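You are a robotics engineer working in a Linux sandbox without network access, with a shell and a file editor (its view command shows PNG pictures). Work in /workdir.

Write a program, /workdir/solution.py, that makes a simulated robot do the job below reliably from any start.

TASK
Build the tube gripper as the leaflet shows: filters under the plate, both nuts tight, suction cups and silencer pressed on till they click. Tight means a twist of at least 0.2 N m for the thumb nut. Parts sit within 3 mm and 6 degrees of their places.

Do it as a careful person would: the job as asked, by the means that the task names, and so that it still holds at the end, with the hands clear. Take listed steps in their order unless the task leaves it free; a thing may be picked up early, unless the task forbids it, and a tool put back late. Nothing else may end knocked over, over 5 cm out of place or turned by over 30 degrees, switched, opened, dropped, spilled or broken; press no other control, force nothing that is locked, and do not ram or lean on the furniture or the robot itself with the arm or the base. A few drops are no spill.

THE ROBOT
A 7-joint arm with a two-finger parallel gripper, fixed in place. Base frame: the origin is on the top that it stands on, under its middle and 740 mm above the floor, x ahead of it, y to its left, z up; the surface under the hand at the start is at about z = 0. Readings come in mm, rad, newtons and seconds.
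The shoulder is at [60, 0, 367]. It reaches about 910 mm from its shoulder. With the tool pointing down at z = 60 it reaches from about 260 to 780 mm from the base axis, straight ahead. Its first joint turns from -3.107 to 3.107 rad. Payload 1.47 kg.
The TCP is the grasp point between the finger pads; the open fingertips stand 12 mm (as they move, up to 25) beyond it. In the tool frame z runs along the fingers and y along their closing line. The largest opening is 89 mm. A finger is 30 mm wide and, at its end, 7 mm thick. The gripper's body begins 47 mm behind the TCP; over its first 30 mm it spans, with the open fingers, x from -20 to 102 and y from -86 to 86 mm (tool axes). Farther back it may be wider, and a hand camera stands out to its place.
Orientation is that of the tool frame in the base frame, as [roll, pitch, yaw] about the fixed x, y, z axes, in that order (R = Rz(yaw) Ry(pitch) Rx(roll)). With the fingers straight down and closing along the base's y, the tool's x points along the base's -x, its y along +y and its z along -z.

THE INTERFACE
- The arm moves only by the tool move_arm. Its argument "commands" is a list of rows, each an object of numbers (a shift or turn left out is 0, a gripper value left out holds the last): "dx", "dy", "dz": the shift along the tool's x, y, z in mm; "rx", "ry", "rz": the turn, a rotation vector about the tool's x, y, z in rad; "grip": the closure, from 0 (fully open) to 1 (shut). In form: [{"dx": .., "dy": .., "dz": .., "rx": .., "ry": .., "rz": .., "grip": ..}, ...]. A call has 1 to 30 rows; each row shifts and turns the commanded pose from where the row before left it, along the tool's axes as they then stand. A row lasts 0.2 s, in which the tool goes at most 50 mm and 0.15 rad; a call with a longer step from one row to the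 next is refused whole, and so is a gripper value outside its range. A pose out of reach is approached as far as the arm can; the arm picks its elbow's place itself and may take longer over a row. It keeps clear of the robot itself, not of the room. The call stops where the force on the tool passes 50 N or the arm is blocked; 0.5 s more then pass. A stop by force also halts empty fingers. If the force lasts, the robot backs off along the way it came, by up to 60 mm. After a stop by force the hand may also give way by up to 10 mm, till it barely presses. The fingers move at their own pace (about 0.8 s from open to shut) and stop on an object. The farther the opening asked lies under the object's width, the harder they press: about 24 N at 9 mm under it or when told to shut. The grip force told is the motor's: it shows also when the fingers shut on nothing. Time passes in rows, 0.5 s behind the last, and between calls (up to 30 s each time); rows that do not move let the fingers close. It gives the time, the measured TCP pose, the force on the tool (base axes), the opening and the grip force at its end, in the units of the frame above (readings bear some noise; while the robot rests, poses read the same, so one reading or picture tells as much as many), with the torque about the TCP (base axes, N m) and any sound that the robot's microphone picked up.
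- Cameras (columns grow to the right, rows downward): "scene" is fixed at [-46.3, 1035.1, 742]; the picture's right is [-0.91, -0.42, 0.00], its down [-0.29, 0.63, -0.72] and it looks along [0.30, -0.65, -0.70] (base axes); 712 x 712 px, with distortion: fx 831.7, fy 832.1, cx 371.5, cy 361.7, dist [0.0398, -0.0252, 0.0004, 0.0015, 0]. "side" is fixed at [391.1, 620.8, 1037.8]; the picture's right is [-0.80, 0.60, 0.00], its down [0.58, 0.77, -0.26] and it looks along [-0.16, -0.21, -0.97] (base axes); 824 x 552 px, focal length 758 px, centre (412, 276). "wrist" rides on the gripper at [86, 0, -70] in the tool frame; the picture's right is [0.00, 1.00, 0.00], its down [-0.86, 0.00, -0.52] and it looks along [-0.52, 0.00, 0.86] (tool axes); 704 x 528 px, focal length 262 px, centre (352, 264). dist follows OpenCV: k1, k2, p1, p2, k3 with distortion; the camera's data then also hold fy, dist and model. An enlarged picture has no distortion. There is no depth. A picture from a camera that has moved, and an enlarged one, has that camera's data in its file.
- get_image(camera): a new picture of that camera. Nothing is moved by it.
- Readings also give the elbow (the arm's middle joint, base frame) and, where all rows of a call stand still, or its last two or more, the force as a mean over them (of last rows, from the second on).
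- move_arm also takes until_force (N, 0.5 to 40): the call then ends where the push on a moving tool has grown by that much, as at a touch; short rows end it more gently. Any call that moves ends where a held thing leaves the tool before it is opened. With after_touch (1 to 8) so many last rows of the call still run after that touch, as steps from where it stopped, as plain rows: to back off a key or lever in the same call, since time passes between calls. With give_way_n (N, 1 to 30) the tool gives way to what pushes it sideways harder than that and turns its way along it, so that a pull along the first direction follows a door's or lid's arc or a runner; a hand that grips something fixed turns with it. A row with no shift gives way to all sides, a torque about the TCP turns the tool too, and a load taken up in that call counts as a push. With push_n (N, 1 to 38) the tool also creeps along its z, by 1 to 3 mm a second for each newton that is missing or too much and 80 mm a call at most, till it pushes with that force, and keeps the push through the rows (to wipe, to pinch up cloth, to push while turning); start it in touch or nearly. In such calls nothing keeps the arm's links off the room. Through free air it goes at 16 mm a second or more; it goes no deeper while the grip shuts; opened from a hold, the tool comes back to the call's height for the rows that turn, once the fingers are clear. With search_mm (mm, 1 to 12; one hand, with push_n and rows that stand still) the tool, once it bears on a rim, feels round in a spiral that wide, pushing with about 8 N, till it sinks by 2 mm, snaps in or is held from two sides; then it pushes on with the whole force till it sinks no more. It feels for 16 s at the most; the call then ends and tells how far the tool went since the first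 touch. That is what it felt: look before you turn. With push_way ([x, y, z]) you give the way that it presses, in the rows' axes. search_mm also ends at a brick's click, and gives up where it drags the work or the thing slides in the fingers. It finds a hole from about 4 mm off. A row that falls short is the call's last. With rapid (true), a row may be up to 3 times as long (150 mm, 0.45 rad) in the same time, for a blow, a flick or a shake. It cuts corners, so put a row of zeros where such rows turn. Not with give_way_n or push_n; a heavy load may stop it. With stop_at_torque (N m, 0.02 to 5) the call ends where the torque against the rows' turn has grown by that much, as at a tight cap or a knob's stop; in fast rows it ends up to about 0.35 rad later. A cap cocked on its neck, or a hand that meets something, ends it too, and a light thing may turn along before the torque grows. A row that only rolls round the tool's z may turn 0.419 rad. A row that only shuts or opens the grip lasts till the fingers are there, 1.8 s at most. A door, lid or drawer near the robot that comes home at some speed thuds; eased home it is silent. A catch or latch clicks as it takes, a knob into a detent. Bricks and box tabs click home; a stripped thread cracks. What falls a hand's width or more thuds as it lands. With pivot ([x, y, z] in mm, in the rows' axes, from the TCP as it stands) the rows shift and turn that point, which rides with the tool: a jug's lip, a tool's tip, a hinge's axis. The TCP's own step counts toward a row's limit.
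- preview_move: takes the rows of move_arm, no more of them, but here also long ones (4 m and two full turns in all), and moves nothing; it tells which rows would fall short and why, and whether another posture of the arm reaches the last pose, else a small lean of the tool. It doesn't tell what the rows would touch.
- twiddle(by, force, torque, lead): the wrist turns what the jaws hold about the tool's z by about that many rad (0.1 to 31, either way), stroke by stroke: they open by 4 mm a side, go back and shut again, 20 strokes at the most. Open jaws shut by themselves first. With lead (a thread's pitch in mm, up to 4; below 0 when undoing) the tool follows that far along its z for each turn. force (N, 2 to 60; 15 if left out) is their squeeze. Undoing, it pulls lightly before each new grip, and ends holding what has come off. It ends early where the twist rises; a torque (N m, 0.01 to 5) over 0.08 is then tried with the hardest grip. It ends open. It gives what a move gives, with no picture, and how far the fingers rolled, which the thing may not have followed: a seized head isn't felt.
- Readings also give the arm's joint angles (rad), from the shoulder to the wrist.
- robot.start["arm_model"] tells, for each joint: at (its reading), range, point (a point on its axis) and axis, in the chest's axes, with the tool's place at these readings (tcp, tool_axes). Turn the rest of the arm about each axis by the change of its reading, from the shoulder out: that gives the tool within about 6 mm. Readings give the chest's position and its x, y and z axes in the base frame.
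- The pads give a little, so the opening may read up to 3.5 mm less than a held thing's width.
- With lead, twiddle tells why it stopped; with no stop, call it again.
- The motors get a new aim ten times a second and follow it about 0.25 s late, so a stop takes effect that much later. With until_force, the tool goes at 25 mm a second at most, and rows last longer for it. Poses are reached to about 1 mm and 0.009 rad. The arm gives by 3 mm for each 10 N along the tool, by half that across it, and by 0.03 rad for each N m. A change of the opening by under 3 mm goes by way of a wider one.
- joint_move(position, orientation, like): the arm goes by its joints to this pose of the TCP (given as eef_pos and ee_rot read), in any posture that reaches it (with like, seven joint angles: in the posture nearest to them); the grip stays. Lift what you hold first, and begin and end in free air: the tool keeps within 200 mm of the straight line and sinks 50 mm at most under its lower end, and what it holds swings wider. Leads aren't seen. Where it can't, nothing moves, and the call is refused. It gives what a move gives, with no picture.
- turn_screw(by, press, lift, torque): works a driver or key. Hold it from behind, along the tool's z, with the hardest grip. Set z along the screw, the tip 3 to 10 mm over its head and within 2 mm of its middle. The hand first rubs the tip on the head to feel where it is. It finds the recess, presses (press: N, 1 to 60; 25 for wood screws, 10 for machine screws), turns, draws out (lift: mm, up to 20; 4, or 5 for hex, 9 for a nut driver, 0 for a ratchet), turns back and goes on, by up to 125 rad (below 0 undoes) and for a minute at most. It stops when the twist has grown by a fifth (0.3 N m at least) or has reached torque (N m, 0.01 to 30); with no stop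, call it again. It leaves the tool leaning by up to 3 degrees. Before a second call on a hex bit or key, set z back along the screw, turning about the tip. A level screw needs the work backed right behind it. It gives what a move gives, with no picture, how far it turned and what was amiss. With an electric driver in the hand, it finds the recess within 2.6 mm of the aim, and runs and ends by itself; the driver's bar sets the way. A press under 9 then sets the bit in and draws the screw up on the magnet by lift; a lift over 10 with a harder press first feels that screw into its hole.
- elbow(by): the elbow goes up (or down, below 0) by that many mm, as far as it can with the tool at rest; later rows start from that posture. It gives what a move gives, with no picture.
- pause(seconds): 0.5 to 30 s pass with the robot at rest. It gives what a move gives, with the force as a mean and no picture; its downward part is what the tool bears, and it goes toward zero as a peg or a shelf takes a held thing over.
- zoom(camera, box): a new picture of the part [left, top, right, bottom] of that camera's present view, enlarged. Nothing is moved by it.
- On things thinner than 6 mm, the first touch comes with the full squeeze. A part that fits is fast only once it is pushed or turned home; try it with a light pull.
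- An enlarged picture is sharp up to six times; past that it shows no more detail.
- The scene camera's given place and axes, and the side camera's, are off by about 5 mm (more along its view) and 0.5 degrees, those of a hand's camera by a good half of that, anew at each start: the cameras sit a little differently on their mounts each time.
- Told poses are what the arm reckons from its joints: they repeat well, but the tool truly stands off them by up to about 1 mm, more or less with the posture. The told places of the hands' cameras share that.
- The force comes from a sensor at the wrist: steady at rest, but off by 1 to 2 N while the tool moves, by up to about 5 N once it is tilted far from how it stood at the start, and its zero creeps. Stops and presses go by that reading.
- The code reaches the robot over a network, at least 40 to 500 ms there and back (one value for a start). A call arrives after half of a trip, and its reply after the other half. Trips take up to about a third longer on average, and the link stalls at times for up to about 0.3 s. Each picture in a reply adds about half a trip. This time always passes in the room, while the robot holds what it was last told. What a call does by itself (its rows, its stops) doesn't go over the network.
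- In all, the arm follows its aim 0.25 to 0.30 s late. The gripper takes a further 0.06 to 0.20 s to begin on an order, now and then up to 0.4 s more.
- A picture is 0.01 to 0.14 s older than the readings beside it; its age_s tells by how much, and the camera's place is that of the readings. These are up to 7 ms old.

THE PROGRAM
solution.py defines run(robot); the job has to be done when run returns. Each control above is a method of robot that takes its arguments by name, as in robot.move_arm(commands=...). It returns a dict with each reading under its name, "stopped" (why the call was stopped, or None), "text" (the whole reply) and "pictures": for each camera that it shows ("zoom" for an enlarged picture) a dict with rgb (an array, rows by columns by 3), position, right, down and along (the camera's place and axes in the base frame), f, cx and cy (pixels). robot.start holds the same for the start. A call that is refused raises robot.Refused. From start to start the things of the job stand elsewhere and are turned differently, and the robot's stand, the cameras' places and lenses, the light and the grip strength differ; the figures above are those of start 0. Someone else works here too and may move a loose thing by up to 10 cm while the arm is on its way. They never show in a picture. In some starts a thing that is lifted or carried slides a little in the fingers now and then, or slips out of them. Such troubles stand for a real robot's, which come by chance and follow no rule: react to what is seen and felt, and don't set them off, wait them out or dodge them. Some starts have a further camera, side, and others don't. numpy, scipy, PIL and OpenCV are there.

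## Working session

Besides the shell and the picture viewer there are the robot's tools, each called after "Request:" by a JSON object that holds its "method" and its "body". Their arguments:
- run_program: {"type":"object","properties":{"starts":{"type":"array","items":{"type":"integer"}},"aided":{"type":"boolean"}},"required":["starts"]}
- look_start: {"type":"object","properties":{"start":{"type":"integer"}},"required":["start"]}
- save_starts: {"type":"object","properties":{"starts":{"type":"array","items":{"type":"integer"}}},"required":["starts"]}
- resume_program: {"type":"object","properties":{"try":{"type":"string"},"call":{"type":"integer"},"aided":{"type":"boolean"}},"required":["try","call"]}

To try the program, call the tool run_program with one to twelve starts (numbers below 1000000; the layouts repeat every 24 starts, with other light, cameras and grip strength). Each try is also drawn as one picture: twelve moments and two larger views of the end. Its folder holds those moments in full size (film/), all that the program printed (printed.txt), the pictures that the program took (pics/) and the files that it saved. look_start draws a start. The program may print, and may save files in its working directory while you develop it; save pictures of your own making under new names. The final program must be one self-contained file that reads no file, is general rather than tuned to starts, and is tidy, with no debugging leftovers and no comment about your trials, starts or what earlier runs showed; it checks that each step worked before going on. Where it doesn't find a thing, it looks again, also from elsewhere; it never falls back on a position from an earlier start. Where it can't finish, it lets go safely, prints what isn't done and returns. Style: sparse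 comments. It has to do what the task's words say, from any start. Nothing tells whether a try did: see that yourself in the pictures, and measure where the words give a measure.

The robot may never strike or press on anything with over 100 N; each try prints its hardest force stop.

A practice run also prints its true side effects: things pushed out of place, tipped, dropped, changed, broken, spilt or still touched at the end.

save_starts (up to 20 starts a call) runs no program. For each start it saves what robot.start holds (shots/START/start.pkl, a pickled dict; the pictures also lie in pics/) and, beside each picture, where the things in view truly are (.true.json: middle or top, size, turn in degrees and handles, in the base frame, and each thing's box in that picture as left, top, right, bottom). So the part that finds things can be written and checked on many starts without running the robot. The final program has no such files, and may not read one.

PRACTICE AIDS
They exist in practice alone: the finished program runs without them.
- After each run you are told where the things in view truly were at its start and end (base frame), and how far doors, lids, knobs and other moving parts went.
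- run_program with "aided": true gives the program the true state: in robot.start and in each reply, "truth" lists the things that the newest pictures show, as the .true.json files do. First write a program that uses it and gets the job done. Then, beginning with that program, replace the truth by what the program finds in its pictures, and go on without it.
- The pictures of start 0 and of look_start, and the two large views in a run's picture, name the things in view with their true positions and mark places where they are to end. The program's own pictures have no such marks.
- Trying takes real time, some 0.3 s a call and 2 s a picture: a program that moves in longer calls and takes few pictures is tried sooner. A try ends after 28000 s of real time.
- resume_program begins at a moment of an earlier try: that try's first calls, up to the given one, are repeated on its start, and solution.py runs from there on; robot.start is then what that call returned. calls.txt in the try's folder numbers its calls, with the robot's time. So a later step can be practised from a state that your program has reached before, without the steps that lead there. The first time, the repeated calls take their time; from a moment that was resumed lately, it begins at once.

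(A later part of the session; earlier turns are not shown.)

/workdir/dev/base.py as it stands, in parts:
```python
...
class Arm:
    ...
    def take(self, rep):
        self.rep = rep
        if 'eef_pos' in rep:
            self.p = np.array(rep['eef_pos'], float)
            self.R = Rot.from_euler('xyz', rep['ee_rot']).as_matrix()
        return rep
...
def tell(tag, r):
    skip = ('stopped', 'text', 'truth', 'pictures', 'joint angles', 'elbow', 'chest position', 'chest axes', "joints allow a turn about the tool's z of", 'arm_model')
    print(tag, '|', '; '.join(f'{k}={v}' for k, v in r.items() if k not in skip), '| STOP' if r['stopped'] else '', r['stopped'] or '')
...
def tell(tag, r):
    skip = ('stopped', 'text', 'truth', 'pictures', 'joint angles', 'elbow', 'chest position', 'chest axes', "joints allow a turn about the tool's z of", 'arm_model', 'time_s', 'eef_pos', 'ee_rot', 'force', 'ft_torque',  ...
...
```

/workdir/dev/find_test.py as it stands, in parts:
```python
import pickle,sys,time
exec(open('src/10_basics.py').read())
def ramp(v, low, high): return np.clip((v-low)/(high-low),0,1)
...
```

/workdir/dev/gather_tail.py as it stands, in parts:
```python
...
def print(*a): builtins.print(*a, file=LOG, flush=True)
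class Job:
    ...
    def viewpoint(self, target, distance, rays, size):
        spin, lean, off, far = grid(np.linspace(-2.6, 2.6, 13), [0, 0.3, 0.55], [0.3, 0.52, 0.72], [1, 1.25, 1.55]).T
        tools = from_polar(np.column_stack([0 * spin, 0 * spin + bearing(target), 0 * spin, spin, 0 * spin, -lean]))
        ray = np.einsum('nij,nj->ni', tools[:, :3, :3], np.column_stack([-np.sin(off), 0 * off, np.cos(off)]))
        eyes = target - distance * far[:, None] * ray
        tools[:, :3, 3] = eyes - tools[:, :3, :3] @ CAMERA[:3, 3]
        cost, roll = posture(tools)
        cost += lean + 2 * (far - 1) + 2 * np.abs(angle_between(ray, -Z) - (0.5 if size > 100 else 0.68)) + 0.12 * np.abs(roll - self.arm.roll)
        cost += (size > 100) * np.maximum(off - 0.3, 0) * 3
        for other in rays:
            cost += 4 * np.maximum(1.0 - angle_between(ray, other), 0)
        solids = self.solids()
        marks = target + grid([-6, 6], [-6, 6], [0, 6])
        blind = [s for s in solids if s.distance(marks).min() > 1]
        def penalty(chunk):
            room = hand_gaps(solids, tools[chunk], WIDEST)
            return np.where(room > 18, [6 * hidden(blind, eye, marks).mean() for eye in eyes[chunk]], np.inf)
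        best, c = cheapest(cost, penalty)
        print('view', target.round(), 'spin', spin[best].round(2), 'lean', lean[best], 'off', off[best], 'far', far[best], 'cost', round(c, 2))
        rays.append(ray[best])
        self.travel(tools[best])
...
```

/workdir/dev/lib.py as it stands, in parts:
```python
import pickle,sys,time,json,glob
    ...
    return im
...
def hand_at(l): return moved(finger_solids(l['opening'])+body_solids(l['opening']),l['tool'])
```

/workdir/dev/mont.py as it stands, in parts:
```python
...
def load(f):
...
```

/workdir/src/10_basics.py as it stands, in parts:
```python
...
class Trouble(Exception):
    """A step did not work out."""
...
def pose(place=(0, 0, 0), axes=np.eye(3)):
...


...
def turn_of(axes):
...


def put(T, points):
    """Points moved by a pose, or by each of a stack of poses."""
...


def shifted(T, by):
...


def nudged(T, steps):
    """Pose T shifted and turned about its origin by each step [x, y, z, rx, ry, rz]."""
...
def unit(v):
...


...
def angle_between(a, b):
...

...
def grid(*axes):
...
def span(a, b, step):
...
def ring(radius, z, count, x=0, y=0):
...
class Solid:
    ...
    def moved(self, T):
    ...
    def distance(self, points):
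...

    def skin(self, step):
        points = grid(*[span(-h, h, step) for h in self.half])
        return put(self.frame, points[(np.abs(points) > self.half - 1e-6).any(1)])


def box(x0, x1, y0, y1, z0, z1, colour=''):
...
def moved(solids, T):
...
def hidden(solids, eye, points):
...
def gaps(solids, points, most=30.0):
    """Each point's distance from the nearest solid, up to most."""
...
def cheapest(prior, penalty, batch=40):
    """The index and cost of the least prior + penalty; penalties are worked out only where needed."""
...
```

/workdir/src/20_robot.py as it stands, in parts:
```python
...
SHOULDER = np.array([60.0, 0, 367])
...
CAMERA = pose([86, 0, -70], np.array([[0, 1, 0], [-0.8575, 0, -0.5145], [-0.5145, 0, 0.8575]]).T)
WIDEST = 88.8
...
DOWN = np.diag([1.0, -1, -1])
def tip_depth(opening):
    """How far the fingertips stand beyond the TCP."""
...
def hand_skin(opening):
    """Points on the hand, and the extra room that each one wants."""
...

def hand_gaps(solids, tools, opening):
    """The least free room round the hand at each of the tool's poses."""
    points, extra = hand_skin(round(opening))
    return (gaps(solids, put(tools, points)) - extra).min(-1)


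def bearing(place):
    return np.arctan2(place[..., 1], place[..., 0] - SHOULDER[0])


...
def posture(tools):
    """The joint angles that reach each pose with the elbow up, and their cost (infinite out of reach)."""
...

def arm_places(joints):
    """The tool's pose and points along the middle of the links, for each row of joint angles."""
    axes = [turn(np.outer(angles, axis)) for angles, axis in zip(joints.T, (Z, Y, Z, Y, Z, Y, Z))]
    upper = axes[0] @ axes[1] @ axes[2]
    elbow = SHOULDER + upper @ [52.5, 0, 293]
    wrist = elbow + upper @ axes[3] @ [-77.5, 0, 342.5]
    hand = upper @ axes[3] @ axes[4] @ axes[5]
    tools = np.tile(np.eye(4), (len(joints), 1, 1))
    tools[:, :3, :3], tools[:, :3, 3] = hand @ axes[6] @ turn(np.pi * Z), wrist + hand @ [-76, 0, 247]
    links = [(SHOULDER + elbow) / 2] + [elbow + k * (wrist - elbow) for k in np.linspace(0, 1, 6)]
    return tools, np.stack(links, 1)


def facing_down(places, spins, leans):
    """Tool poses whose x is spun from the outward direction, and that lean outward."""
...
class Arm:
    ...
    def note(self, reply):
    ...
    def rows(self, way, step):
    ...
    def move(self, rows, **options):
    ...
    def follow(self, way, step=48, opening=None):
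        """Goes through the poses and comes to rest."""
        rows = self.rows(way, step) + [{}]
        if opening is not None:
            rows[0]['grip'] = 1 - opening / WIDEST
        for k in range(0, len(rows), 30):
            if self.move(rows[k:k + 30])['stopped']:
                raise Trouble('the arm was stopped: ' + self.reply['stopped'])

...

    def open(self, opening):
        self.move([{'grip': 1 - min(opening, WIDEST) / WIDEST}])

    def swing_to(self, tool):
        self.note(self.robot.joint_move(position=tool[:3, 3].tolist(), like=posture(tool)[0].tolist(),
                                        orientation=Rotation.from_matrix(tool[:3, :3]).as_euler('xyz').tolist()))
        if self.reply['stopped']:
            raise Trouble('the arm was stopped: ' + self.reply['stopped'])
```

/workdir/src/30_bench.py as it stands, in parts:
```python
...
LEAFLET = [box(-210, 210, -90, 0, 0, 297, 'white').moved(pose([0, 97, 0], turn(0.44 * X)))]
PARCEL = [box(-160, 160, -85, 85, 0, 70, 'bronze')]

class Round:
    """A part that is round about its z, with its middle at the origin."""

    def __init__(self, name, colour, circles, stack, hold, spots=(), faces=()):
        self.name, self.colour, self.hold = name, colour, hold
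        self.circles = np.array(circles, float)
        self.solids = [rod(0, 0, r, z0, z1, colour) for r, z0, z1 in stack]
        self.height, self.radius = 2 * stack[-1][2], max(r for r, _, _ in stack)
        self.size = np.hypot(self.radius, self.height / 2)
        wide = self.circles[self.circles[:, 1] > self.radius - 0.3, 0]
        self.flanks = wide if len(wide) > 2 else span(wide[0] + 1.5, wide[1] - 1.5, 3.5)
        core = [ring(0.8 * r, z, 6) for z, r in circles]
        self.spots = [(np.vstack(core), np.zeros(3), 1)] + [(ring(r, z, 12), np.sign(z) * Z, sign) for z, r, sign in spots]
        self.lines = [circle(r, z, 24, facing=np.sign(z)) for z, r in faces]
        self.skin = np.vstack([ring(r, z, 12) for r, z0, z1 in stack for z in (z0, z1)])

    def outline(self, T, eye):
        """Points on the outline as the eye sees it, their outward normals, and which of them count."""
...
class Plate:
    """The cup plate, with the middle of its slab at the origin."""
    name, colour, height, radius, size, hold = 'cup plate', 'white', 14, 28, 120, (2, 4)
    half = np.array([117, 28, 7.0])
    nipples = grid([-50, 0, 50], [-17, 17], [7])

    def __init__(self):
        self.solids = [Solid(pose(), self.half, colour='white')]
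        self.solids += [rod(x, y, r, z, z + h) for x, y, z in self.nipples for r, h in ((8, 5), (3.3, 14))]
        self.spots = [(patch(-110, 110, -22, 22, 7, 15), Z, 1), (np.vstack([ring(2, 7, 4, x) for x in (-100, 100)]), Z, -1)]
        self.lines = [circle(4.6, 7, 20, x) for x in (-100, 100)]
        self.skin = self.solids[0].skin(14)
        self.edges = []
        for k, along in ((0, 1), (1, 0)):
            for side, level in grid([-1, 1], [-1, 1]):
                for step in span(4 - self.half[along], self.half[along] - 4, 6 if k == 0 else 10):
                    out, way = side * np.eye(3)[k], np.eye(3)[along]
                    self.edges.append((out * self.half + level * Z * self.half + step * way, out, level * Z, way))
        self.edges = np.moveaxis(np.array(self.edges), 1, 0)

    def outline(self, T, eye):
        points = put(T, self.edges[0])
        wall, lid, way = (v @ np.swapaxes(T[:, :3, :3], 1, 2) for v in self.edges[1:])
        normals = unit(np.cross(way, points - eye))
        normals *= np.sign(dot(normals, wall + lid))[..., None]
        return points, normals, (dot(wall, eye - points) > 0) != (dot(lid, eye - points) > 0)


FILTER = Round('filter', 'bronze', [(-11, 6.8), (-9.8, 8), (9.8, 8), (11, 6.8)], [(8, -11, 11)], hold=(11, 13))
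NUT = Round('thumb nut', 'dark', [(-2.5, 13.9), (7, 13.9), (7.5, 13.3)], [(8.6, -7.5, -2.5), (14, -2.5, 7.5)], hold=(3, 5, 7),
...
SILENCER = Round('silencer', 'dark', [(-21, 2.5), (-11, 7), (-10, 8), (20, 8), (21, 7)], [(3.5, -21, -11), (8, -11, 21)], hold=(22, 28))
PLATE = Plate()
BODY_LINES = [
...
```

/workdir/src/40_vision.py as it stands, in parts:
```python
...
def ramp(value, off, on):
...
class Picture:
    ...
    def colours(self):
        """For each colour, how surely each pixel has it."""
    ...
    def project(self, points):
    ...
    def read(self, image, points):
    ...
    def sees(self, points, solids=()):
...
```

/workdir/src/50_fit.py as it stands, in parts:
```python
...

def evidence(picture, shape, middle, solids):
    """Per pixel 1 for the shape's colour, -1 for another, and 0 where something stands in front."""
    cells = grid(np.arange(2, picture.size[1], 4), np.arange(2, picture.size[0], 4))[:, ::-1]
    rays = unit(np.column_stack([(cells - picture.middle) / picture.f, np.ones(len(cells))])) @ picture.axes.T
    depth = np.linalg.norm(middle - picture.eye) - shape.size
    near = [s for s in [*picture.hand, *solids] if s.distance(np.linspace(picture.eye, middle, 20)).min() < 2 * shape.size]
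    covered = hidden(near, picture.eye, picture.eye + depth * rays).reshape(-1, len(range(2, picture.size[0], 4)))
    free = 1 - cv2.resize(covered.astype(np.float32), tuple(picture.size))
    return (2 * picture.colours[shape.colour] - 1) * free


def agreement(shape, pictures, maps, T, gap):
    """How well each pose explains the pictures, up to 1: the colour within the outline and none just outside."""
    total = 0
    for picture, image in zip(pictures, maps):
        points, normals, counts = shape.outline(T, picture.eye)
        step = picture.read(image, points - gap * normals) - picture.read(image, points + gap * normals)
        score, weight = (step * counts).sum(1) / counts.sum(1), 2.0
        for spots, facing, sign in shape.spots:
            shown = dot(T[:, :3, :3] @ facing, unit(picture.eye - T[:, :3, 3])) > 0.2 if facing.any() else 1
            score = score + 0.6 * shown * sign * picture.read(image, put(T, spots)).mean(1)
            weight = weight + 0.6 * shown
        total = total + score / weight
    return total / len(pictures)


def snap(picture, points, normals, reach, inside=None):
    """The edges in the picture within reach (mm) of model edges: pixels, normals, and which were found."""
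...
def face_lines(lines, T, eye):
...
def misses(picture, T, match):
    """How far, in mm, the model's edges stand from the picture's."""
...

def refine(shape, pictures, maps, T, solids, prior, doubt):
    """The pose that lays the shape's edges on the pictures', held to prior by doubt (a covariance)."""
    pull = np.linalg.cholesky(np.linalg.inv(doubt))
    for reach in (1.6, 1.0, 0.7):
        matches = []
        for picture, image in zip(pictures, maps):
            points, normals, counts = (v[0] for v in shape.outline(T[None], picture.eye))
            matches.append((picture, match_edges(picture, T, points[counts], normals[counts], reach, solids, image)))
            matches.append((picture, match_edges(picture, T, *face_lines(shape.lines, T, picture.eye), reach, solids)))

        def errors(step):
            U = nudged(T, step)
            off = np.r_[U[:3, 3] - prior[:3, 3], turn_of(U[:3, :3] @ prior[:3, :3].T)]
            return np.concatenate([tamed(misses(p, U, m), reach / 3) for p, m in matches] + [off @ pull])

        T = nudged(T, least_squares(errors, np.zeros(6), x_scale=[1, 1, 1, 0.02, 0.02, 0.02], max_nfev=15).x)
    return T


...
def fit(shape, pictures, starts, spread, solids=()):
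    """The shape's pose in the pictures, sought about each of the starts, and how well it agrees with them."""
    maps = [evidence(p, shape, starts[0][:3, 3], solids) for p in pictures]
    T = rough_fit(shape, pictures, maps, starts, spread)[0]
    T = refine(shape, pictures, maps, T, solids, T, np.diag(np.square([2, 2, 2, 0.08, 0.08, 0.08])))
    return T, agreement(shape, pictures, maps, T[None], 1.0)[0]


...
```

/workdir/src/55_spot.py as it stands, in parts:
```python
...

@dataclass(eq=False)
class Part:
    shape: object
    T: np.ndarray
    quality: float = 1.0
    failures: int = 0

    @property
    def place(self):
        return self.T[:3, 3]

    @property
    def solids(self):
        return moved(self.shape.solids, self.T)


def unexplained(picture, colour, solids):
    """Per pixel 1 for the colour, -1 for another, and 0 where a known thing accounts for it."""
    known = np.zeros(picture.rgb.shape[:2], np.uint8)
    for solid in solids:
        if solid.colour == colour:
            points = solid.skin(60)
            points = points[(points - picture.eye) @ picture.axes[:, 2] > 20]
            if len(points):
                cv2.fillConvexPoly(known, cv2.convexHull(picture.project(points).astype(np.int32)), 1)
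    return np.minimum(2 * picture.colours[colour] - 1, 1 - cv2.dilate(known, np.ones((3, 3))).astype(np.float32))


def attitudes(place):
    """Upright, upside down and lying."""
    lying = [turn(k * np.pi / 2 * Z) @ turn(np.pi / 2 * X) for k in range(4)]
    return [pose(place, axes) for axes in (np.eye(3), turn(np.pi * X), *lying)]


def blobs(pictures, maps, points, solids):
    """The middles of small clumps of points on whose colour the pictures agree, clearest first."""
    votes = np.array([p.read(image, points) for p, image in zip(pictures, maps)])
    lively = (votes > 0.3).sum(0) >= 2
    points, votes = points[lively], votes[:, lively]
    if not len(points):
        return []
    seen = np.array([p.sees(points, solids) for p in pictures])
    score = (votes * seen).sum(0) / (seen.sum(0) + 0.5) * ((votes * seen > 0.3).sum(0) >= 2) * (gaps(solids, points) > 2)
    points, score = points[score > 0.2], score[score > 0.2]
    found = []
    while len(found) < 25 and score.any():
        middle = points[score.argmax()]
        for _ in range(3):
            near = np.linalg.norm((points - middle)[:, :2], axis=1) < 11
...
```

View /workdir/tmp/m.png

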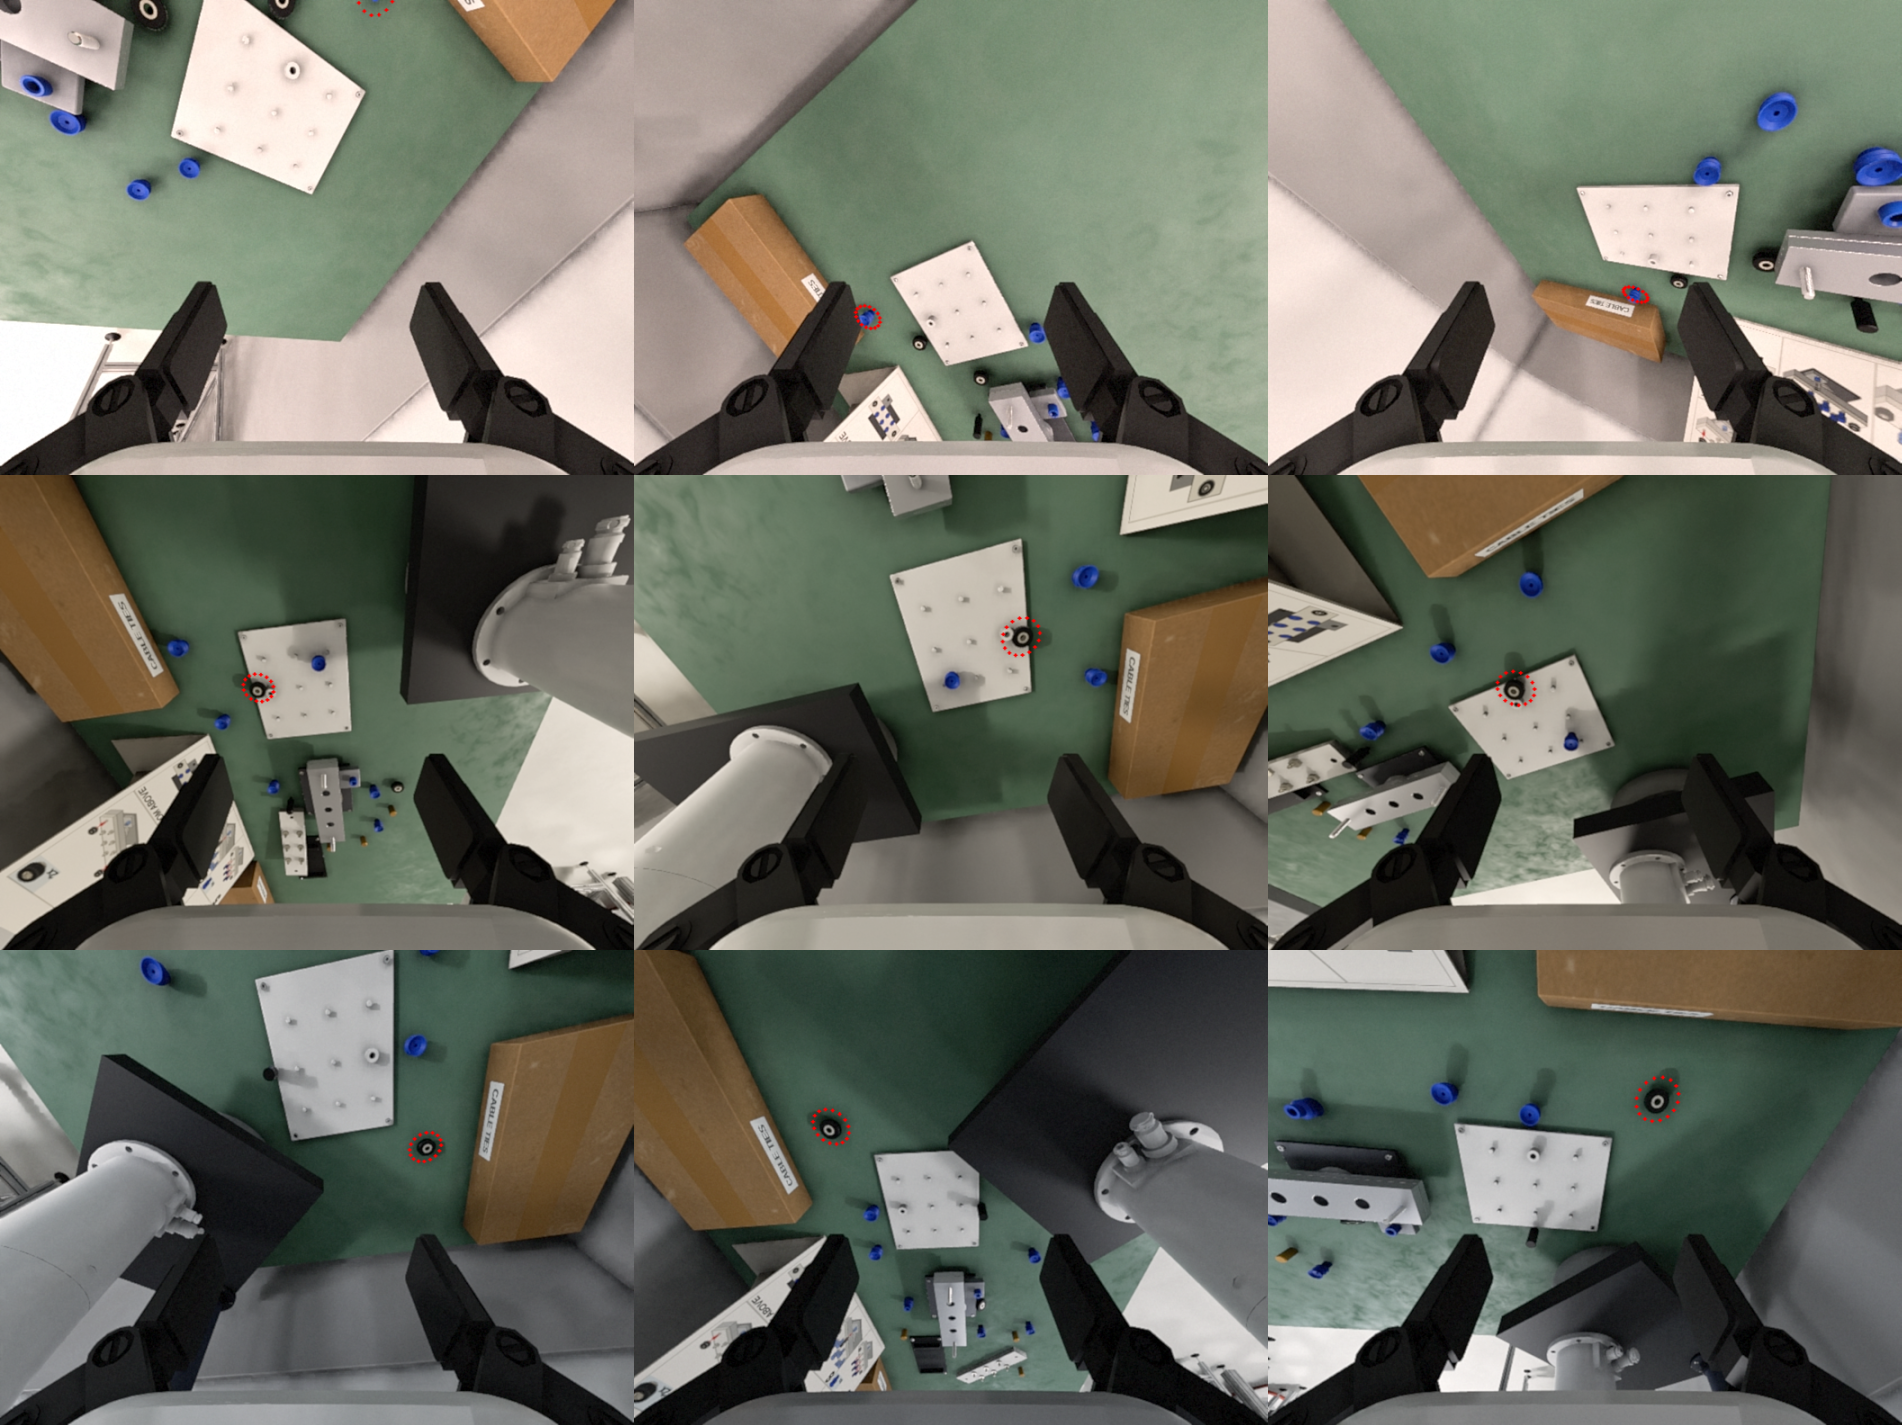

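```bash
cd /workdir && python - <<'E'
s=open('src/50_fit.py').read()
old=s[s.index('def evidence('):s.index('def agreement(')]
new='''def unexplained(picture, colour, solids):
    """Per pixel 1 for the colour, -1 for another, and 0 where a known thing accounts for it."""
    known = np.zeros(picture.rgb.shape[:2], np.uint8)
    for solid in [*picture.hand, *solids]:
        if solid.colour == colour:
            points = solid.skin(60)
            points = points[(points - picture.eye) @ picture.axes[:, 2] > 20]
            if len(points):
                cv2.fillConvexPoly(known, cv2.convexHull(picture.project(points).astype(np.int32)), 1)
    return np.minimum(2 * picture.colours[colour] - 1, 1 - cv2.dilate(known, np.ones((3, 3))).astype(np.float32))


def evidence(picture, shape, middle, solids):
    """As unexplained, and 0 too where something stands in front of the shape."""
    cells = grid(np.arange(2, picture.size[1], 4), np.arange(2, picture.size[0], 4))[:, ::-1]
    rays = unit(np.column_stack([(cells - picture.middle) / picture.f, np.ones(len(cells))])) @ picture.axes.T
    depth = np.linalg.norm(middle - picture.eye) - shape.size
    near = [s for s in [*picture.hand, *solids] if s.distance(np.linspace(picture.eye, middle, 20)).min() < 2 * shape.size]
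    covered = hidden(near, picture.eye, picture.eye + depth * rays).reshape(-1, len(range(2, picture.size[0], 4)))
    return unexplained(picture, shape.colour, solids) * (1 - cv2.resize(covered.astype(np.float32), tuple(picture.size)))


def shows(picture, shape, T, solids, gap=1.6):
    """The share of the shape's outline that the picture has at pose T; None if it can't tell."""
    points, normals, counts = (v[0] for v in shape.outline(T[None], picture.eye))
    image = unexplained(picture, shape.colour, solids)
    inner, outer = (picture.read(image, points + side * gap * normals) for side in (-1, 1))
    clear = counts & (np.abs(outer) > 0.05) & picture.sees(points - gap * normals + 2 * unit(picture.eye - points), solids)
    return ramp(inner - outer, 0.2, 0.8)[clear].mean() if clear.sum() > 0.25 * counts.sum() else None


'''
s=s.replace(old,new)
s=s.replace('''def refine(shape, pictures, maps, T, solids, prior, doubt):
    """The pose that lays the shape's edges on the pictures', held to prior by doubt (a covariance)."""
    pull = np.linalg.cholesky(np.linalg.inv(doubt))
''','''def refine(shape, pictures, maps, prior, doubt, solids):
    """The pose within about doubt of prior that lays the shape's edges on the pictures'."""
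    T = prior
''').replace('[off @ pull]','[off / doubt]')
s=s.replace("T = refine(shape, pictures, maps, T, solids, T, np.diag(np.square([2, 2, 2, 0.08, 0.08, 0.08])))","T = refine(shape, pictures, maps, T, np.array(spread) / 3 + 0.003, solids)")
open('src/50_fit.py','w').write(s)

s=open('src/55_spot.py').read()
s=s.replace(s[s.index('def unexplained('):s.index('def attitudes(')],'')
open('src/55_spot.py','w').write(s)

s=open('src/10_basics.py').read()
s=s.replace('''    def skin(self, step):
        points =''','''    def skin(self, step):
        if self.round:
            return put(self.frame, np.vstack([ring(self.half[0], z, 16) for z in span(-self.half[2], self.half[2], step)]))
        points =''')
open('src/10_basics.py','w').write(s)
E
for n in 'thumb nut' silencer 'cup plate'; do python dev/t_fit.py "$n"; done; python dev/t_spot.py | grep -v '^   '
```

```text
0 start25 [392. 390.   8.] err [-0.04 -1.25 -0.25] tilt 0.4 0 q 0.89 t 0.6
1 start25 [403.  11.  14.] err [-1.37 -0.85 -0.42] tilt 1.1 0 q 0.79 t 0.6
2 start27 [ 215. -197.   14.] err [ 0.57 -0.26 -0.14] tilt 0.4 0 q 0.91 t 0.6
3 start27 [302.  10.   8.] err [ 0.62 -0.22 -0.13] tilt 0.7 0 q 0.84 t 0.5
4 start28 [522. 300.   8.] err [-0.49 -0.45 -0.12] tilt 0.7 0 q 0.95 t 0.6
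5 start28 [625. 373.   8.] err [-0.19  0.07 -0.45] tilt 0.1 0 q 0.94 t 0.6
6 start29 [ 400. -224.    8.] err [-0.25 -0.45 -0.06] tilt 0.7 0 q 0.57 t 0.6
7 start29 [ -48. -447.    8.] err [-0.7  -0.53 -0.17] tilt 0.4 0 q 0.89 t 0.5
8 start30 [523. 424.   8.] err [-0.14  0.94  0.33] tilt 1.3 0 q 0.9 t 0.5
9 start30 [414. 393.   8.] err [0.64 0.51 0.34] tilt 0.6 0 q 0.88 t 0.6
10 start31 [ 401. -100.    8.] err [ 0.1  -1.61 -0.47] tilt 0.3 0 q 0.83 t 0.6
11 start31 [ 132. -345.   14.] err [-0.61 -0.76 -0.68] tilt 0.6 0 q 0.87 t 0.6
12 start33 [601.  34.   8.] err [-1.53  0.01 -0.36] tilt 0.0 0 q 0.83 t 0.6
13 start33 [ 737. -103.    8.] err [-1.67  0.47 -0.23] tilt 1.2 0 q 0.85 t 0.6
14 start34 [ 198. -396.   11.] err [-0.17 -0.65  0.18] tilt 45.3 43 q 0.5 t 0.6
15 start34 [-255. -249.    8.] err [ 0.53 -0.47 -0.17] tilt 0.6 0 q 0.84 t 0.5
16 start35 [354. 169.  11.] err [-0.31  1.14 -0.5 ] tilt 33.0 33 q 0.63 t 0.5
17 start35 [565.  84.   8.] err [ 0.33  1.61 -0.12] tilt 1.1 0 q 0.84 t 0.5
mean [-0.26 -0.15 -0.19] sd [0.69 0.81 0.27]
0 start25 [317. 133.  27.] err [-1.17 -1.33  0.18] tilt 0.1 0 q 0.96 t 0.6
1 start27 [ 449. -197.   21.] err [1.05 0.72 0.1 ] tilt 0.4 0 q 0.83 t 0.5
2 start28 [427. 353.  21.] err [-0.35 -1.37  0.36] tilt 0.7 0 q 0.86 t 0.5
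3 start29 [ 350. -409.   21.] err [-0.04 -1.05  0.28] tilt 0.2 0 q 0.82 t 0.6
4 start30 [451. 194.  21.] err [0.46 0.93 1.26] tilt 0.9 0 q 0.7 t 0.6
5 start31 [ 417. -341.   21.] err [-0.57 -0.99 -0.06] tilt 0.4 0 q 0.77 t 0.6
6 start33 [ 544. -272.   21.] err [-1.36  0.58  0.42] tilt 0.4 0 q 0.76 t 0.5
7 start34 [   1. -200.   21.] err [ 0.1  -0.01  0.08] tilt 0.6 0 q 0.92 t 0.5
8 start35 [409. 147.  21.] err [0.29 0.77 0.48] tilt 0.6 0 q 0.78 t 0.5
mean [-0.18 -0.19  0.35] sd [0.73 0.93 0.36]
0 start25 [316. 673.  23.] err [-0.54 -1.18 -0.24] tilt 5.1 4 q 0.86 t 0.4
1 start27 [600. 337.  14.] err [0.18 0.69 0.13] tilt 0.3 0 q 0.81 t 0.4
2 start28 [ 84. 376.  31.] err [ 0.24 -1.18  0.71] tilt 19.1 19 q 0.98 t 0.4
3 start29 [ 628. -317.   18.] err [-0.56 -0.06  0.83] tilt 5.0 5 q 0.84 t 0.4
4 start30 [101. 286.  18.] err [-0.23 -0.05  0.09] tilt 1.6 2 q 0.82 t 0.4
5 start31 [ 567. -357.   28.] err [ 0.23 -1.65  1.29] tilt 6.9 7 q 0.97 t 0.4
6 start33 [298. 216.  26.] err [-1.86 -1.06 -0.03] tilt 10.7 11 q 0.92 t 0.4
7 start34 [ 448. -601.   14.] err [ 0.61 -0.6   0.27] tilt 0.1 0 q 0.85 t 0.4
8 start35 [ 27. 332.  24.] err [-0.34 -1.06 -0.37] tilt 4.9 5 q 0.87 t 0.4
mean [-0.25 -0.68  0.3 ] sd [0.68 0.7  0.51]
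== start25 1.6 1.2 2.5 leaf 0.81 [np.float32(0.68), np.float32(0.64)] [array([2., 7.]), array([ -0., -12.]), array([0., 3.])]
  extra filter [ 277. -239.   10.] 0.43
  extra thumb nut [ 593. -233.   40.] 0.4
== start27 1.7 1.4 2.1 leaf 0.81 [np.float32(0.62), np.float32(0.6)] [array([4., 3.]), array([-9., -5.]), array([-2., -2.])]
== start28 1.5 1.2 2.3 leaf 0.84 [np.float32(0.54), np.float32(0.48)] [array([3., 0.]), array([11., -1.]), array([11.,  2.])]
  extra filter [ 277. -239.   14.] 0.3
  extra suction cup [-309. -185.   13.] 0.96
== start29 1.5 1.3 2.1 leaf 0.83 [np.float32(0.61), np.float32(0.51)] [array([-1.,  3.]), array([-6.,  3.]), array([-1.,  5.])]
== start30 1.5 1.2 2.3 leaf 0.86 [np.float32(0.55), np.float32(0.53)] [array([-3., -1.]), array([ 2., -6.]), array([2., 0.])]
  extra filter [ 278. -241.    9.] 0.22
  extra thumb nut [391.  97.   9.] 0.44
== start31 1.5 1.2 2.5 leaf 0.82 [np.float32(0.61), np.float32(0.53)] [array([-1.,  0.]), array([-5.,  4.]), array([-5., -1.])]
  extra thumb nut [-270.  -89.   13.] 0.78
  extra thumb nut [ 60. -54.   6.] 0.31
  extra thumb nut [-192. -235.   20.] 0.37
== start33 1.8 1.3 2.1 leaf 0.87 [np.float32(0.58), np.float32(0.65)] [array([ 4., -2.]), array([ 6., -3.]), array([ 8., -6.])]
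  MISS thumb nut [  46.95 -145.44    8.  ] silencer 5.4 0.5
  extra silencer [  48. -141.   11.] 0.5
== start34 1.6 1.2 2.5 leaf 0.79 [np.float32(0.69), np.float32(0.63)] [array([-2.,  2.]), array([-2.,  3.]), array([-6.,  9.])]
  extra filter [ 278. -237.    9.] 0.28
  extra silencer [-193. -258.    9.] 0.31
  extra thumb nut [-406. -152.    7.] 0.6
== start35 1.7 1.4 2.1 leaf 0.8 [np.float32(0.67), np.float32(0.6)] [array([ 1., -2.]), array([ 3., -3.]), array([ 1., -5.])]
```

```bash
cd /workdir && cat > dev/t_prof.py <<'E'
exec(open('dev/lib.py').read())
cal=pickle.load(open('tmp/cal.pkl','rb'))
SH={'bronze filter':FILTER,'thumb nut':NUT,'suction cup':CUP,'silencer':SILENCER}
for want,sh in SH.items():
  R=[];F=[];ZZ=[]
  for f in sorted(cal):
    d=pickle.load(open(f,'rb')); S,m,mat=cal[f]
    L=[l for l in d['log'] if l['name']==want]; solids=moved(FIXTURES,S)
    for a,b in list(zip(L[::2],L[1::2]))[:3]:
        t=d['truth'][want,tuple(a['target'])]
        if t['tilt']: continue
        pics=[Picture(l['pic'],mat,hand_at(l),m) for l in (a,b)]
        T,q=fit(sh,pics,[pose(a['target'])],[3,3,3,.1,.1,.1],solids); ZZ.append(T[2,3]-t['foot_top_z'][0]-sh.height/2)
        for p in pics:
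            pts,n,c=(v[0] for v in sh.outline(T[None],p.eye))
            px,ac,found=snap(p,pts,n,1.2,evidence(p,sh,T[:3,3],solids))
            e=-misses(p,np.eye(4),(pts,px,ac)); e[~found]=np.nan; R.append(e)
            if sh.lines:
                pts,n=face_lines(sh.lines,T,p.eye); px,ac,found=snap(p,pts,n,.8); e=-misses(p,np.eye(4),(pts,px,ac)); F.append(e.reshape(2,-1).mean(1))
  print(want,'z off',np.mean(ZZ).round(2)); r=np.nanmedian(R,0); print(r[:36]); print(r[36:]); 
  if F: print(np.median(F,0))
E
python dev/t_prof.py 2>&1 | grep -v Warn
```

```text
bronze filter z off 0.18
[-0.12 -0.09 -0.11 -0.13 -0.14 -0.25 -0.17 -0.07  0.    0.02  0.   -0.07 -0.15 -0.18 -0.11 -0.07 -0.05 -0.03  0.01 -0.04 -0.06 -0.08 -0.1  -0.1  -0.11 -0.11 -0.11 -0.09 -0.11 -0.1  -0.11 -0.11 -0.1
 -0.1  -0.12 -0.11]
[ 0.01  0.   -0.01 -0.01 -0.01  0.03 -0.11 -0.1  -0.1  -0.12 -0.09 -0.07]
thumb nut z off 0.28
[-0.52 -0.16 -0.27 -0.22 -0.3  -0.3  -0.25 -0.25 -0.2  -0.19 -0.2  -0.23 -0.23 -0.24 -0.24 -0.14 -0.1  -0.06 -0.36 -0.45 -0.3  -0.32 -0.3  -0.32 -0.41 -0.39 -0.48 -0.51 -0.51 -0.45 -0.41 -0.38 -0.3
 -0.34 -0.3  -0.6 ]
[-0.46 -0.    0.   -0.62 -0.14 -0.07]
[ 0.07 -0.03]
suction cup z off 0.55
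[ 0.33  0.21  0.16  0.13  0.1   0.06  0.02  0.    0.01  0.01  0.02  0.02  0.04  0.07  0.1   0.14  0.18  0.23  0.35  0.13  0.16  0.03  0.05  0.08  0.09  0.1   0.1   0.1   0.09  0.09  0.08  0.06  0.04
 -0.01  0.09  0.06]
[ 0.03  0.02  0.36  0.28 -0.08 -0.04  0.33  0.26]
silencer z off 0.21
[-0.17 -0.08 -0.05 -0.06 -0.02 -0.   -0.02 -0.01  0.07  0.11  0.09  0.01 -0.01 -0.02 -0.02 -0.04 -0.01 -0.04 -0.06 -0.72 -0.84 -0.19  0.24  0.12 -0.03 -0.12 -0.15 -0.18 -0.16 -0.07  0.01  0.09  0.17
 -0.   -0.51 -0.62]
[-0.18 -0.03 -0.43 -0.43 -0.55 -0.2  -0.08 -0.41 -0.03 -0.3  -0.32 -0.19 -0.36 -0.57 -0.15 -0.19 -0.51 -0.16]
```

```bash
cd /workdir && python - <<'E'
s=open('src/30_bench.py').read()
s=s.replace('''    """A part that is round about its z, with its middle at the origin."""

    def __init__(self, name, colour, circles, stack, hold, spots=(), faces=()):
        self.name, self.colour, self.hold = name, colour, hold
''','''    """A part that is round about its z, with its middle at the origin.

    It is held at the height grip, with the fingertips one of depths beyond that point.
    """
    spins, shifts = np.arange(24) * np.pi / 12, (0, -5, 5, -9, 9)

    def __init__(self, name, colour, circles, stack, grip, depths, spots=(), faces=()):
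        self.name, self.colour, self.grip, self.depths = name, colour, grip, depths
''')
s=s.replace('''    name, colour, height, radius, size, hold = 'cup plate', 'white', 14, 28, 120, (2, 4)
''','''    name, colour, height, radius, size = 'cup plate', 'white', 14, 28, 120
    grip, depths, spins, shifts = 0, (4.5, 2.5, 0.5), np.array([0, np.pi]), (0, -12, 12, -24, 24)
''')
old=s[s.index('FILTER = Round('):s.index('PLATE = Plate()')]
new='''FILTER = Round('filter', 'bronze', [(-11, 6.7), (-9.8, 7.9), (9.8, 7.9), (11, 6.7)], [(8, -11, 11)], 5.5, (6.5, 4.5))
NUT = Round('thumb nut', 'dark', [(-2.5, 13.65), (7, 13.65), (7.5, 13.1)], [(8.6, -7.5, -2.5), (13.8, -2.5, 7.5)], 2.5, (6, 4, 2.5),
            spots=[(7.5, 5.4, -1), (7.5, 8, 1), (-7.5, 7.5, -1)], faces=[(7.5, 6.55), (7.5, 4.3)])
CUP = Round('suction cup', 'blue', [(-12.5, 7.55), (-1, 10.9), (4.5, 11), (11.5, 11.1), (12.5, 11.05)],
            [(7.5, -12.5, -3), (11, -3, 12.5)], 4, (7.5, 5))
SILENCER = Round('silencer', 'dark', [(-21, 2.5), (-11, 7), (-10, 7.75), (20, 7.8), (21, 7)], [(3.5, -21, -11), (8, -11, 21)], 10, (11, 6))
'''
s=s.replace(old,new)
s=s.replace("PARCEL = [box(-160, 160, -85, 85, 0, 70, 'bronze')]","PARCEL = [box(-175, 175, -97, 97, 0, 70, 'bronze')]")
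s=s.rstrip('\n')+'''


@dataclass(eq=False)
class Seat:
    """Where a part goes. It meets its mate entry above that place, and may be let go up to slack above it."""
    shape: object
    place: tuple
    entry: float
    slack: float
    force: float
    clicks: bool = False


SEATS = [*[Seat(FILTER, (x, 0, 51), 14, 8, 4) for x in (-50, 0, 50)],
         Seat(PLATE, (0, 0, 61), 30, 0, 10),
         *[Seat(NUT, (x, 0, 75.5), 16, 9, 4) for x in (-100, 100)],
         *[Seat(CUP, (x, y, 86), 8.5, 0, 10, True) for y in (-17, 17) for x in (-50, 0, 50)],
         Seat(SILENCER, (-60, 56, 55), 10, 0, 15, True)]
PITCH, TIGHT = 1.25, 0.35


'''
open('src/30_bench.py','w').write(s)

s=open('src/20_robot.py').read()
old=s[s.index('def hand_gaps('):s.index('def bearing(')]
s=s.replace(old,'')
s=s.replace('''        rows = self.rows(way, step) + [{}]
        if opening is not None:
            rows[0]['grip'] = 1 - opening / WIDEST
''','''        rows = self.rows(way, step) + [{} if opening is None else {'grip': 1 - opening / WIDEST}]
''').replace('"""Goes through the poses and comes to rest."""','"""Goes through the poses, comes to rest, and then sets the fingers."""')
old=s[s.index('    def open(self'):]
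new='''    def open(self, opening):
        self.move([{'grip': 1 - opening / WIDEST}])

    def swing_to(self, tool, joints):
        self.note(self.robot.joint_move(position=tool[:3, 3].tolist(), like=joints.tolist(),
                                        orientation=Rotation.from_matrix(tool[:3, :3]).as_euler('xyz').tolist()))
        if self.reply['stopped']:
            raise Trouble('the arm was stopped: ' + self.reply['stopped'])


'''
s=s.replace(old,new)
s=s.replace('''def arm_places(joints):''','''def arm_places(joints):''')
open('src/20_robot.py','w').write(s)
E
cat > src/57_plan.py <<'E'
# ---------------------------------------------------------------- planning

def spun(T, spins):
    return nudged(T, np.outer(spins, np.r_[0, 0, 0, T[:3, 2]]))


def displaced(tools, by):
    out = tools.copy()
    out[..., :3, 3] += by
    return out


def between(a, b, step):
    """Poses along the straight way from a to b."""
    whole = np.r_[b[:3, 3] - a[:3, 3], turn_of(b[:3, :3] @ a[:3, :3].T)]
    return nudged(a, np.outer(np.linspace(0, 1, int(np.linalg.norm(whole[:3]) / step) + 2), whole))


def risk(room):
    return np.where(room > 1, 2.5 * np.exp(-np.abs(room) / 3), np.inf)


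class Space:
    """The things that the arm has to keep clear of."""

    def __init__(self, solids):
        self.solids = solids
        tops = [s.frame[2, 3] + np.abs(s.frame[2, :3]) @ s.half for s in solids]
        self.floors = [s for s, top in zip(solids, tops) if top < 8.5]
        self.walls = [s for s, top in zip(solids, tops) if top >= 8.5]
        self.tall = [s for s, top in zip(solids, tops) if top > 200 and s.distance(SHOULDER) > 0]

    def room(self, tools, opening, load=np.zeros((0, 3)), solids=None):
        """The least free room round the hand and its load at each of the tool's poses."""
        points, extra = hand_skin(round(opening))
        points, extra = np.vstack([points, load]), np.r_[extra, np.zeros(len(load))]
        return (gaps(self.solids if solids is None else solids, put(tools, points)) - extra).min(-1)

    def arm_room(self, joints):
        return gaps(self.tall, arm_places(joints)[1], 110).min(-1) - 70

    def approach_cost(self, tools, way, opening, shut):
        """The cost of coming to each pose against its way with the fingers open, and of shutting them there."""
        joints, cost = posture(tools)
        checks = [(0, shut, self.floors, 0.3), (0, opening, self.walls, 1), (0, shut, self.walls, 0.1)]
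        checks += [(back, opening, self.walls, 0.3) for back in (12, 28, STAND_OFF)]
        cost += posture(displaced(tools, STAND_OFF * way))[1] / 2
        for back, width, solids, weight in checks:
            able = np.isfinite(cost)
            if able.any():
                cost[able] += weight * risk(self.room(displaced(tools, back * way)[able], width, solids=solids))
        return cost + risk(self.arm_room(joints))

    def route(self, start, joints, goal, opening, load):
        """A free way: straight to a first pose, by the joints to a second, and straight on to the goal."""
        def stops(tool):
            inward = unit((SHOULDER - tool[:3, 3]) * [1, 1, 0])
            tools = np.array([shifted(tool, up * Z + pull * inward) for up, pull in grid([0, 35, 80, 140, 230], [0, 70, -70])])
            angles, cost = posture(tools)
            return tools, angles, 30 * cost + np.linalg.norm(tools[:, :3, 3] - tool[:3, 3], axis=1)

        @lru_cache(None)
        def leg_is_free(end, k):
            room = self.room(between((start, goal)[end], (firsts, seconds)[end][k], 15), opening, load)
            return room[-1] > 20 and room.min() > min(room[0] - 1, 8)

        def path(choice):
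            i, j, high = choices[choice]
            ends = np.array([first_joints[i] + drift, second_joints[j]])
            middle = np.array([[ends[:, 0].mean(), -0.1, 0, 2.0, 0, 1.24, ends[:, 6].mean()]])
            return np.vstack([ends[:1], middle[:high], ends[1:]])

        def penalty(chunk):
            i, j, _ = choices[chunk[0]]
            if not (leg_is_free(0, i) and leg_is_free(1, j)):
                return np.inf
            corners = path(chunk[0])
            angles = np.vstack([np.linspace(a, b, int(np.abs(b - a).max() / 0.06) + 2) for a, b in zip(corners, corners[1:])])
            return 0 if self.arm_room(angles).min() > 5 and self.room(arm_places(angles)[0], opening, load).min() > 17 else np.inf

        (firsts, first_joints, first_cost), (seconds, second_joints, second_cost) = stops(start), stops(goal)
        first_cost[0], first_joints[0] = 0, np.nan_to_num(first_joints[0])
        drift = joints - first_joints[0]
        choices = grid(range(len(firsts)), range(len(seconds)), [0, 1]).astype(int)
        best, _ = cheapest(first_cost[choices[:, 0]] + second_cost[choices[:, 1]] + 350 * choices[:, 2], penalty, 1)
        if best is None:
            raise Trouble('no free way for the arm')
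        return firsts[choices[best, 0]], path(best), seconds[choices[best, 1]]

    def viewpoint(self, target, distance, slant, others, joints):
        """A pose that looks at the target from another side than the other rays, and its own ray."""
        spin, lean, off, far = grid(np.linspace(-2.6, 2.6, 13), [-0.3, 0, 0.3, 0.55], [0.3, 0.52, 0.72], [1, 1.25, 1.55]).T
        tools = facing_down(target, spin, lean)
        rays = np.einsum('nij,nj->ni', tools[:, :3, :3], np.column_stack([-np.sin(off), 0 * off, np.cos(off)]))
        eyes = target - distance * far[:, None] * rays
        tools[:, :3, 3] = eyes - tools[:, :3, :3] @ CAMERA[:3, 3]
        angles, cost = posture(tools)
        cost += np.abs(lean) + 2 * (far - 1) + 2 * np.abs(angle_between(rays, -Z) - slant) + 0.15 * np.abs(angles - joints).max(1)
        cost += (distance > 240) * 3 * (off - 0.3) + sum(4 * np.maximum(1.0 - angle_between(rays, ray), 0) for ray in others)
        marks = target + grid([-8, 8], [-8, 8], [0, 6])
        blinds = [s for s in self.walls if s.distance(marks).min() > 1]

        def penalty(chunk):
            free = (self.room(tools[chunk], WIDEST) > 21) & (self.arm_room(angles[chunk]) > 10)
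            return np.where(free, 6 * hidden(blinds, eyes[chunk, None], np.tile(marks, (len(chunk), 1, 1))).mean(1), np.inf)

        best, _ = cheapest(cost, penalty)
        if best is None:
            raise Trouble('no free place to look from')
        return tools[best], rays[best]

    def best_pose(self, tools, ways, shape, extra=0):
        """Of the tool's poses about a part the one that is best to come to, the opening for it, and the cost."""
        ways, width, best = np.broadcast_to(ways, (len(tools), 3)), 2 * shape.radius, (None, None, np.inf)
        prior = posture(tools)[1] + lean_cost(tools) + extra
        for margin, price in ((14, 0), (7, 0.5)):
            index, cost = cheapest(np.where(prior + price < best[2], lean_cost(tools) + extra + price, np.inf),
                                   lambda k: self.approach_cost(tools[k], ways[k], width + margin, width), 12)
            if cost < best[2]:
                best = tools[index], width + margin, cost
        return best

    def grasp(self, part, goals):
        """The best way to take the part so that it can be put at one of the goals: tool pose, opening and cost."""
        grips, prices = ways_to_hold(part.shape)
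        picks, puts = spun(level(part), part.shape.spins) @ grips[:, None], goals @ grips[:, None]
        least = [(posture(tools)[1] + lean_cost(tools)).min(1) for tools in (picks, puts)]
        found = {}

        def penalty(chunk):
            k = chunk[0]
            found[k] = self.best_pose(picks[k], -picks[k, :, :3, 2], part.shape, self.snag(part, picks[k]))
            if found[k][0] is None:
                return np.inf
            return found[k][2] - least[0][k] + self.best_pose(puts[k], Z, part.shape)[2] - least[1][k]

        best, cost = cheapest(prices + least[0] + least[1], penalty, 1)
        return (None, None, cost) if best is None else (*found[best][:2], cost)

    def snag(self, part, tools):
        """The cost of what the part would brush against as each tool draws it out."""
        skin = put(part.T, part.shape.skin)
        room = gaps(self.walls, skin - tools[:, None, None, :3, 2] * np.array([8, 18, 30, 45])[:, None, None]).min((1, 2))
        return np.clip(-room, 0, 6) ** 2 / 2


STAND_OFF = 45


def lean_cost(tools):
    lean = angle_between(tools[..., :3, 2], -Z)
    return np.where(lean < 1.2, lean ** 2, np.inf)


def level(part):
    """The part's pose; a round one's spun about its axis so that its y lies level."""
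    if part.shape is PLATE:
        return part.T
    axis = part.T[:3, 2] * (-1 if part.shape is FILTER and part.T[2, 2] < 0 else 1)
    across = unit(np.cross(Z + 1e-6 * X, axis))
    return pose(part.place, np.column_stack([np.cross(across, axis), across, axis]))


@lru_cache(None)
def ways_to_hold(shape):
    """The tool's poses in the shape's frame, and how much worse each one holds than the best."""
    lean, rank, shift = grid(np.radians(np.arange(-130, 131, 10)), range(len(shape.depths)), shape.shifts).T
    grips = nudged(pose(shape.grip * Z, DOWN), np.outer(lean, np.r_[0, 0, 0, Y]))
    grips[:, :3, 3] += grips[:, :3, 2] * (np.take(shape.depths, rank.astype(int)) - tip_depth(2 * shape.radius))[:, None]
    grips[:, :3, 3] += shift[:, None] * (X if shape is PLATE else grips[:, :3, 0])
    return grips, 0.6 * np.abs(lean) + 0.4 * rank + np.abs(shift) / max(shape.shifts)


E
sed -i 's/\[1-5\]\*/[1-5]*/' dev/lib.py
cat > dev/t_plan.py <<'E'
exec(open('dev/lib.py').read())
cal=pickle.load(open('tmp/cal.pkl','rb'))
E
cat dev/stations.py; ls tmp/*.pkl tmp/*.npy 2>/dev/null
```

```text
STATIONS = [([231.8, 327.2, 318.6], [305.0, 395.0, 1.6057029118347832]), ([366.9, 290.4, 379.2], [300.0, 350.0, 1.6057029118347832]), ([290.0, 341.6, 330.6], [305.0, 395.0, 1.6057029118347832]), ([414.6, 0.8, 378.5], [440.0, 5.0, 0.767944870877505]), ([445.0, 127.2, 279.4], [395.0, 255.0, 3.141592653589793]), ([438.7, -145.3, 321.4], [270.0, -300.0, 0.06981317007977318]), ([529.8, 0.5, 379.5], [455.0, 295.0, 3.141592653589793]), ([480.4, -39.8, 348.0], [395.0, -255.0, 0.0]), ([259.4, 438.8, 339.2], [465.0, 175.0, 0.767944870877505]), ([405.9, -222.2, 329.7], [530.0, -105.0, 2.3736477827122884]), ([77.4, -491.3, 302.6], [140.0, -425.0, 5.515240436302081]), ([475.5, -243.1, 284.6], [320.0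, 110.0, 2.3736477827122884]), ([332.0, -198.9, 336.9], [350.0, -255.0, 0.0]), ([284.8, -315.9, 348.2], [350.0, -310.0, 0.0]), ([463.1, 20.2, 331.2], [460.0, -210.0, 0.0]), ([370.7, -278.6, 332.7], [460.0, -40.0, 2.3736477827122884]), ([427.7, 319.4, 346.4], [300.0, 300.0, 1.6057029118347832]), ([371.5, 129.1, 382.9], [315.0, 250.0, 1.6057029118347832]), ([-6.2, 417.6, 345.7], [305.0, 300.0, 1.6057029118347832]), ([322.0, 232.0, 282.1], [300.0, 300.0, 1.6057029118347832]), ([440.7, 99.6, 342.2], [300.0, 305.0, 1.6057029118347832]), ([219.6, -318.4, 309.7], [255.0, -305.0, 0.0]), ([433.9, -262.7, 291.5], [465.0, -30.0, 2.3736477827122884]), ([432.4, 313.7, 356.6], [245.0, 300.0, 1.6057029118347832])]
tmp/cal.pkl
tmp/ims.pkl
tmp/m0.npy
tmp/stations.pkl
```

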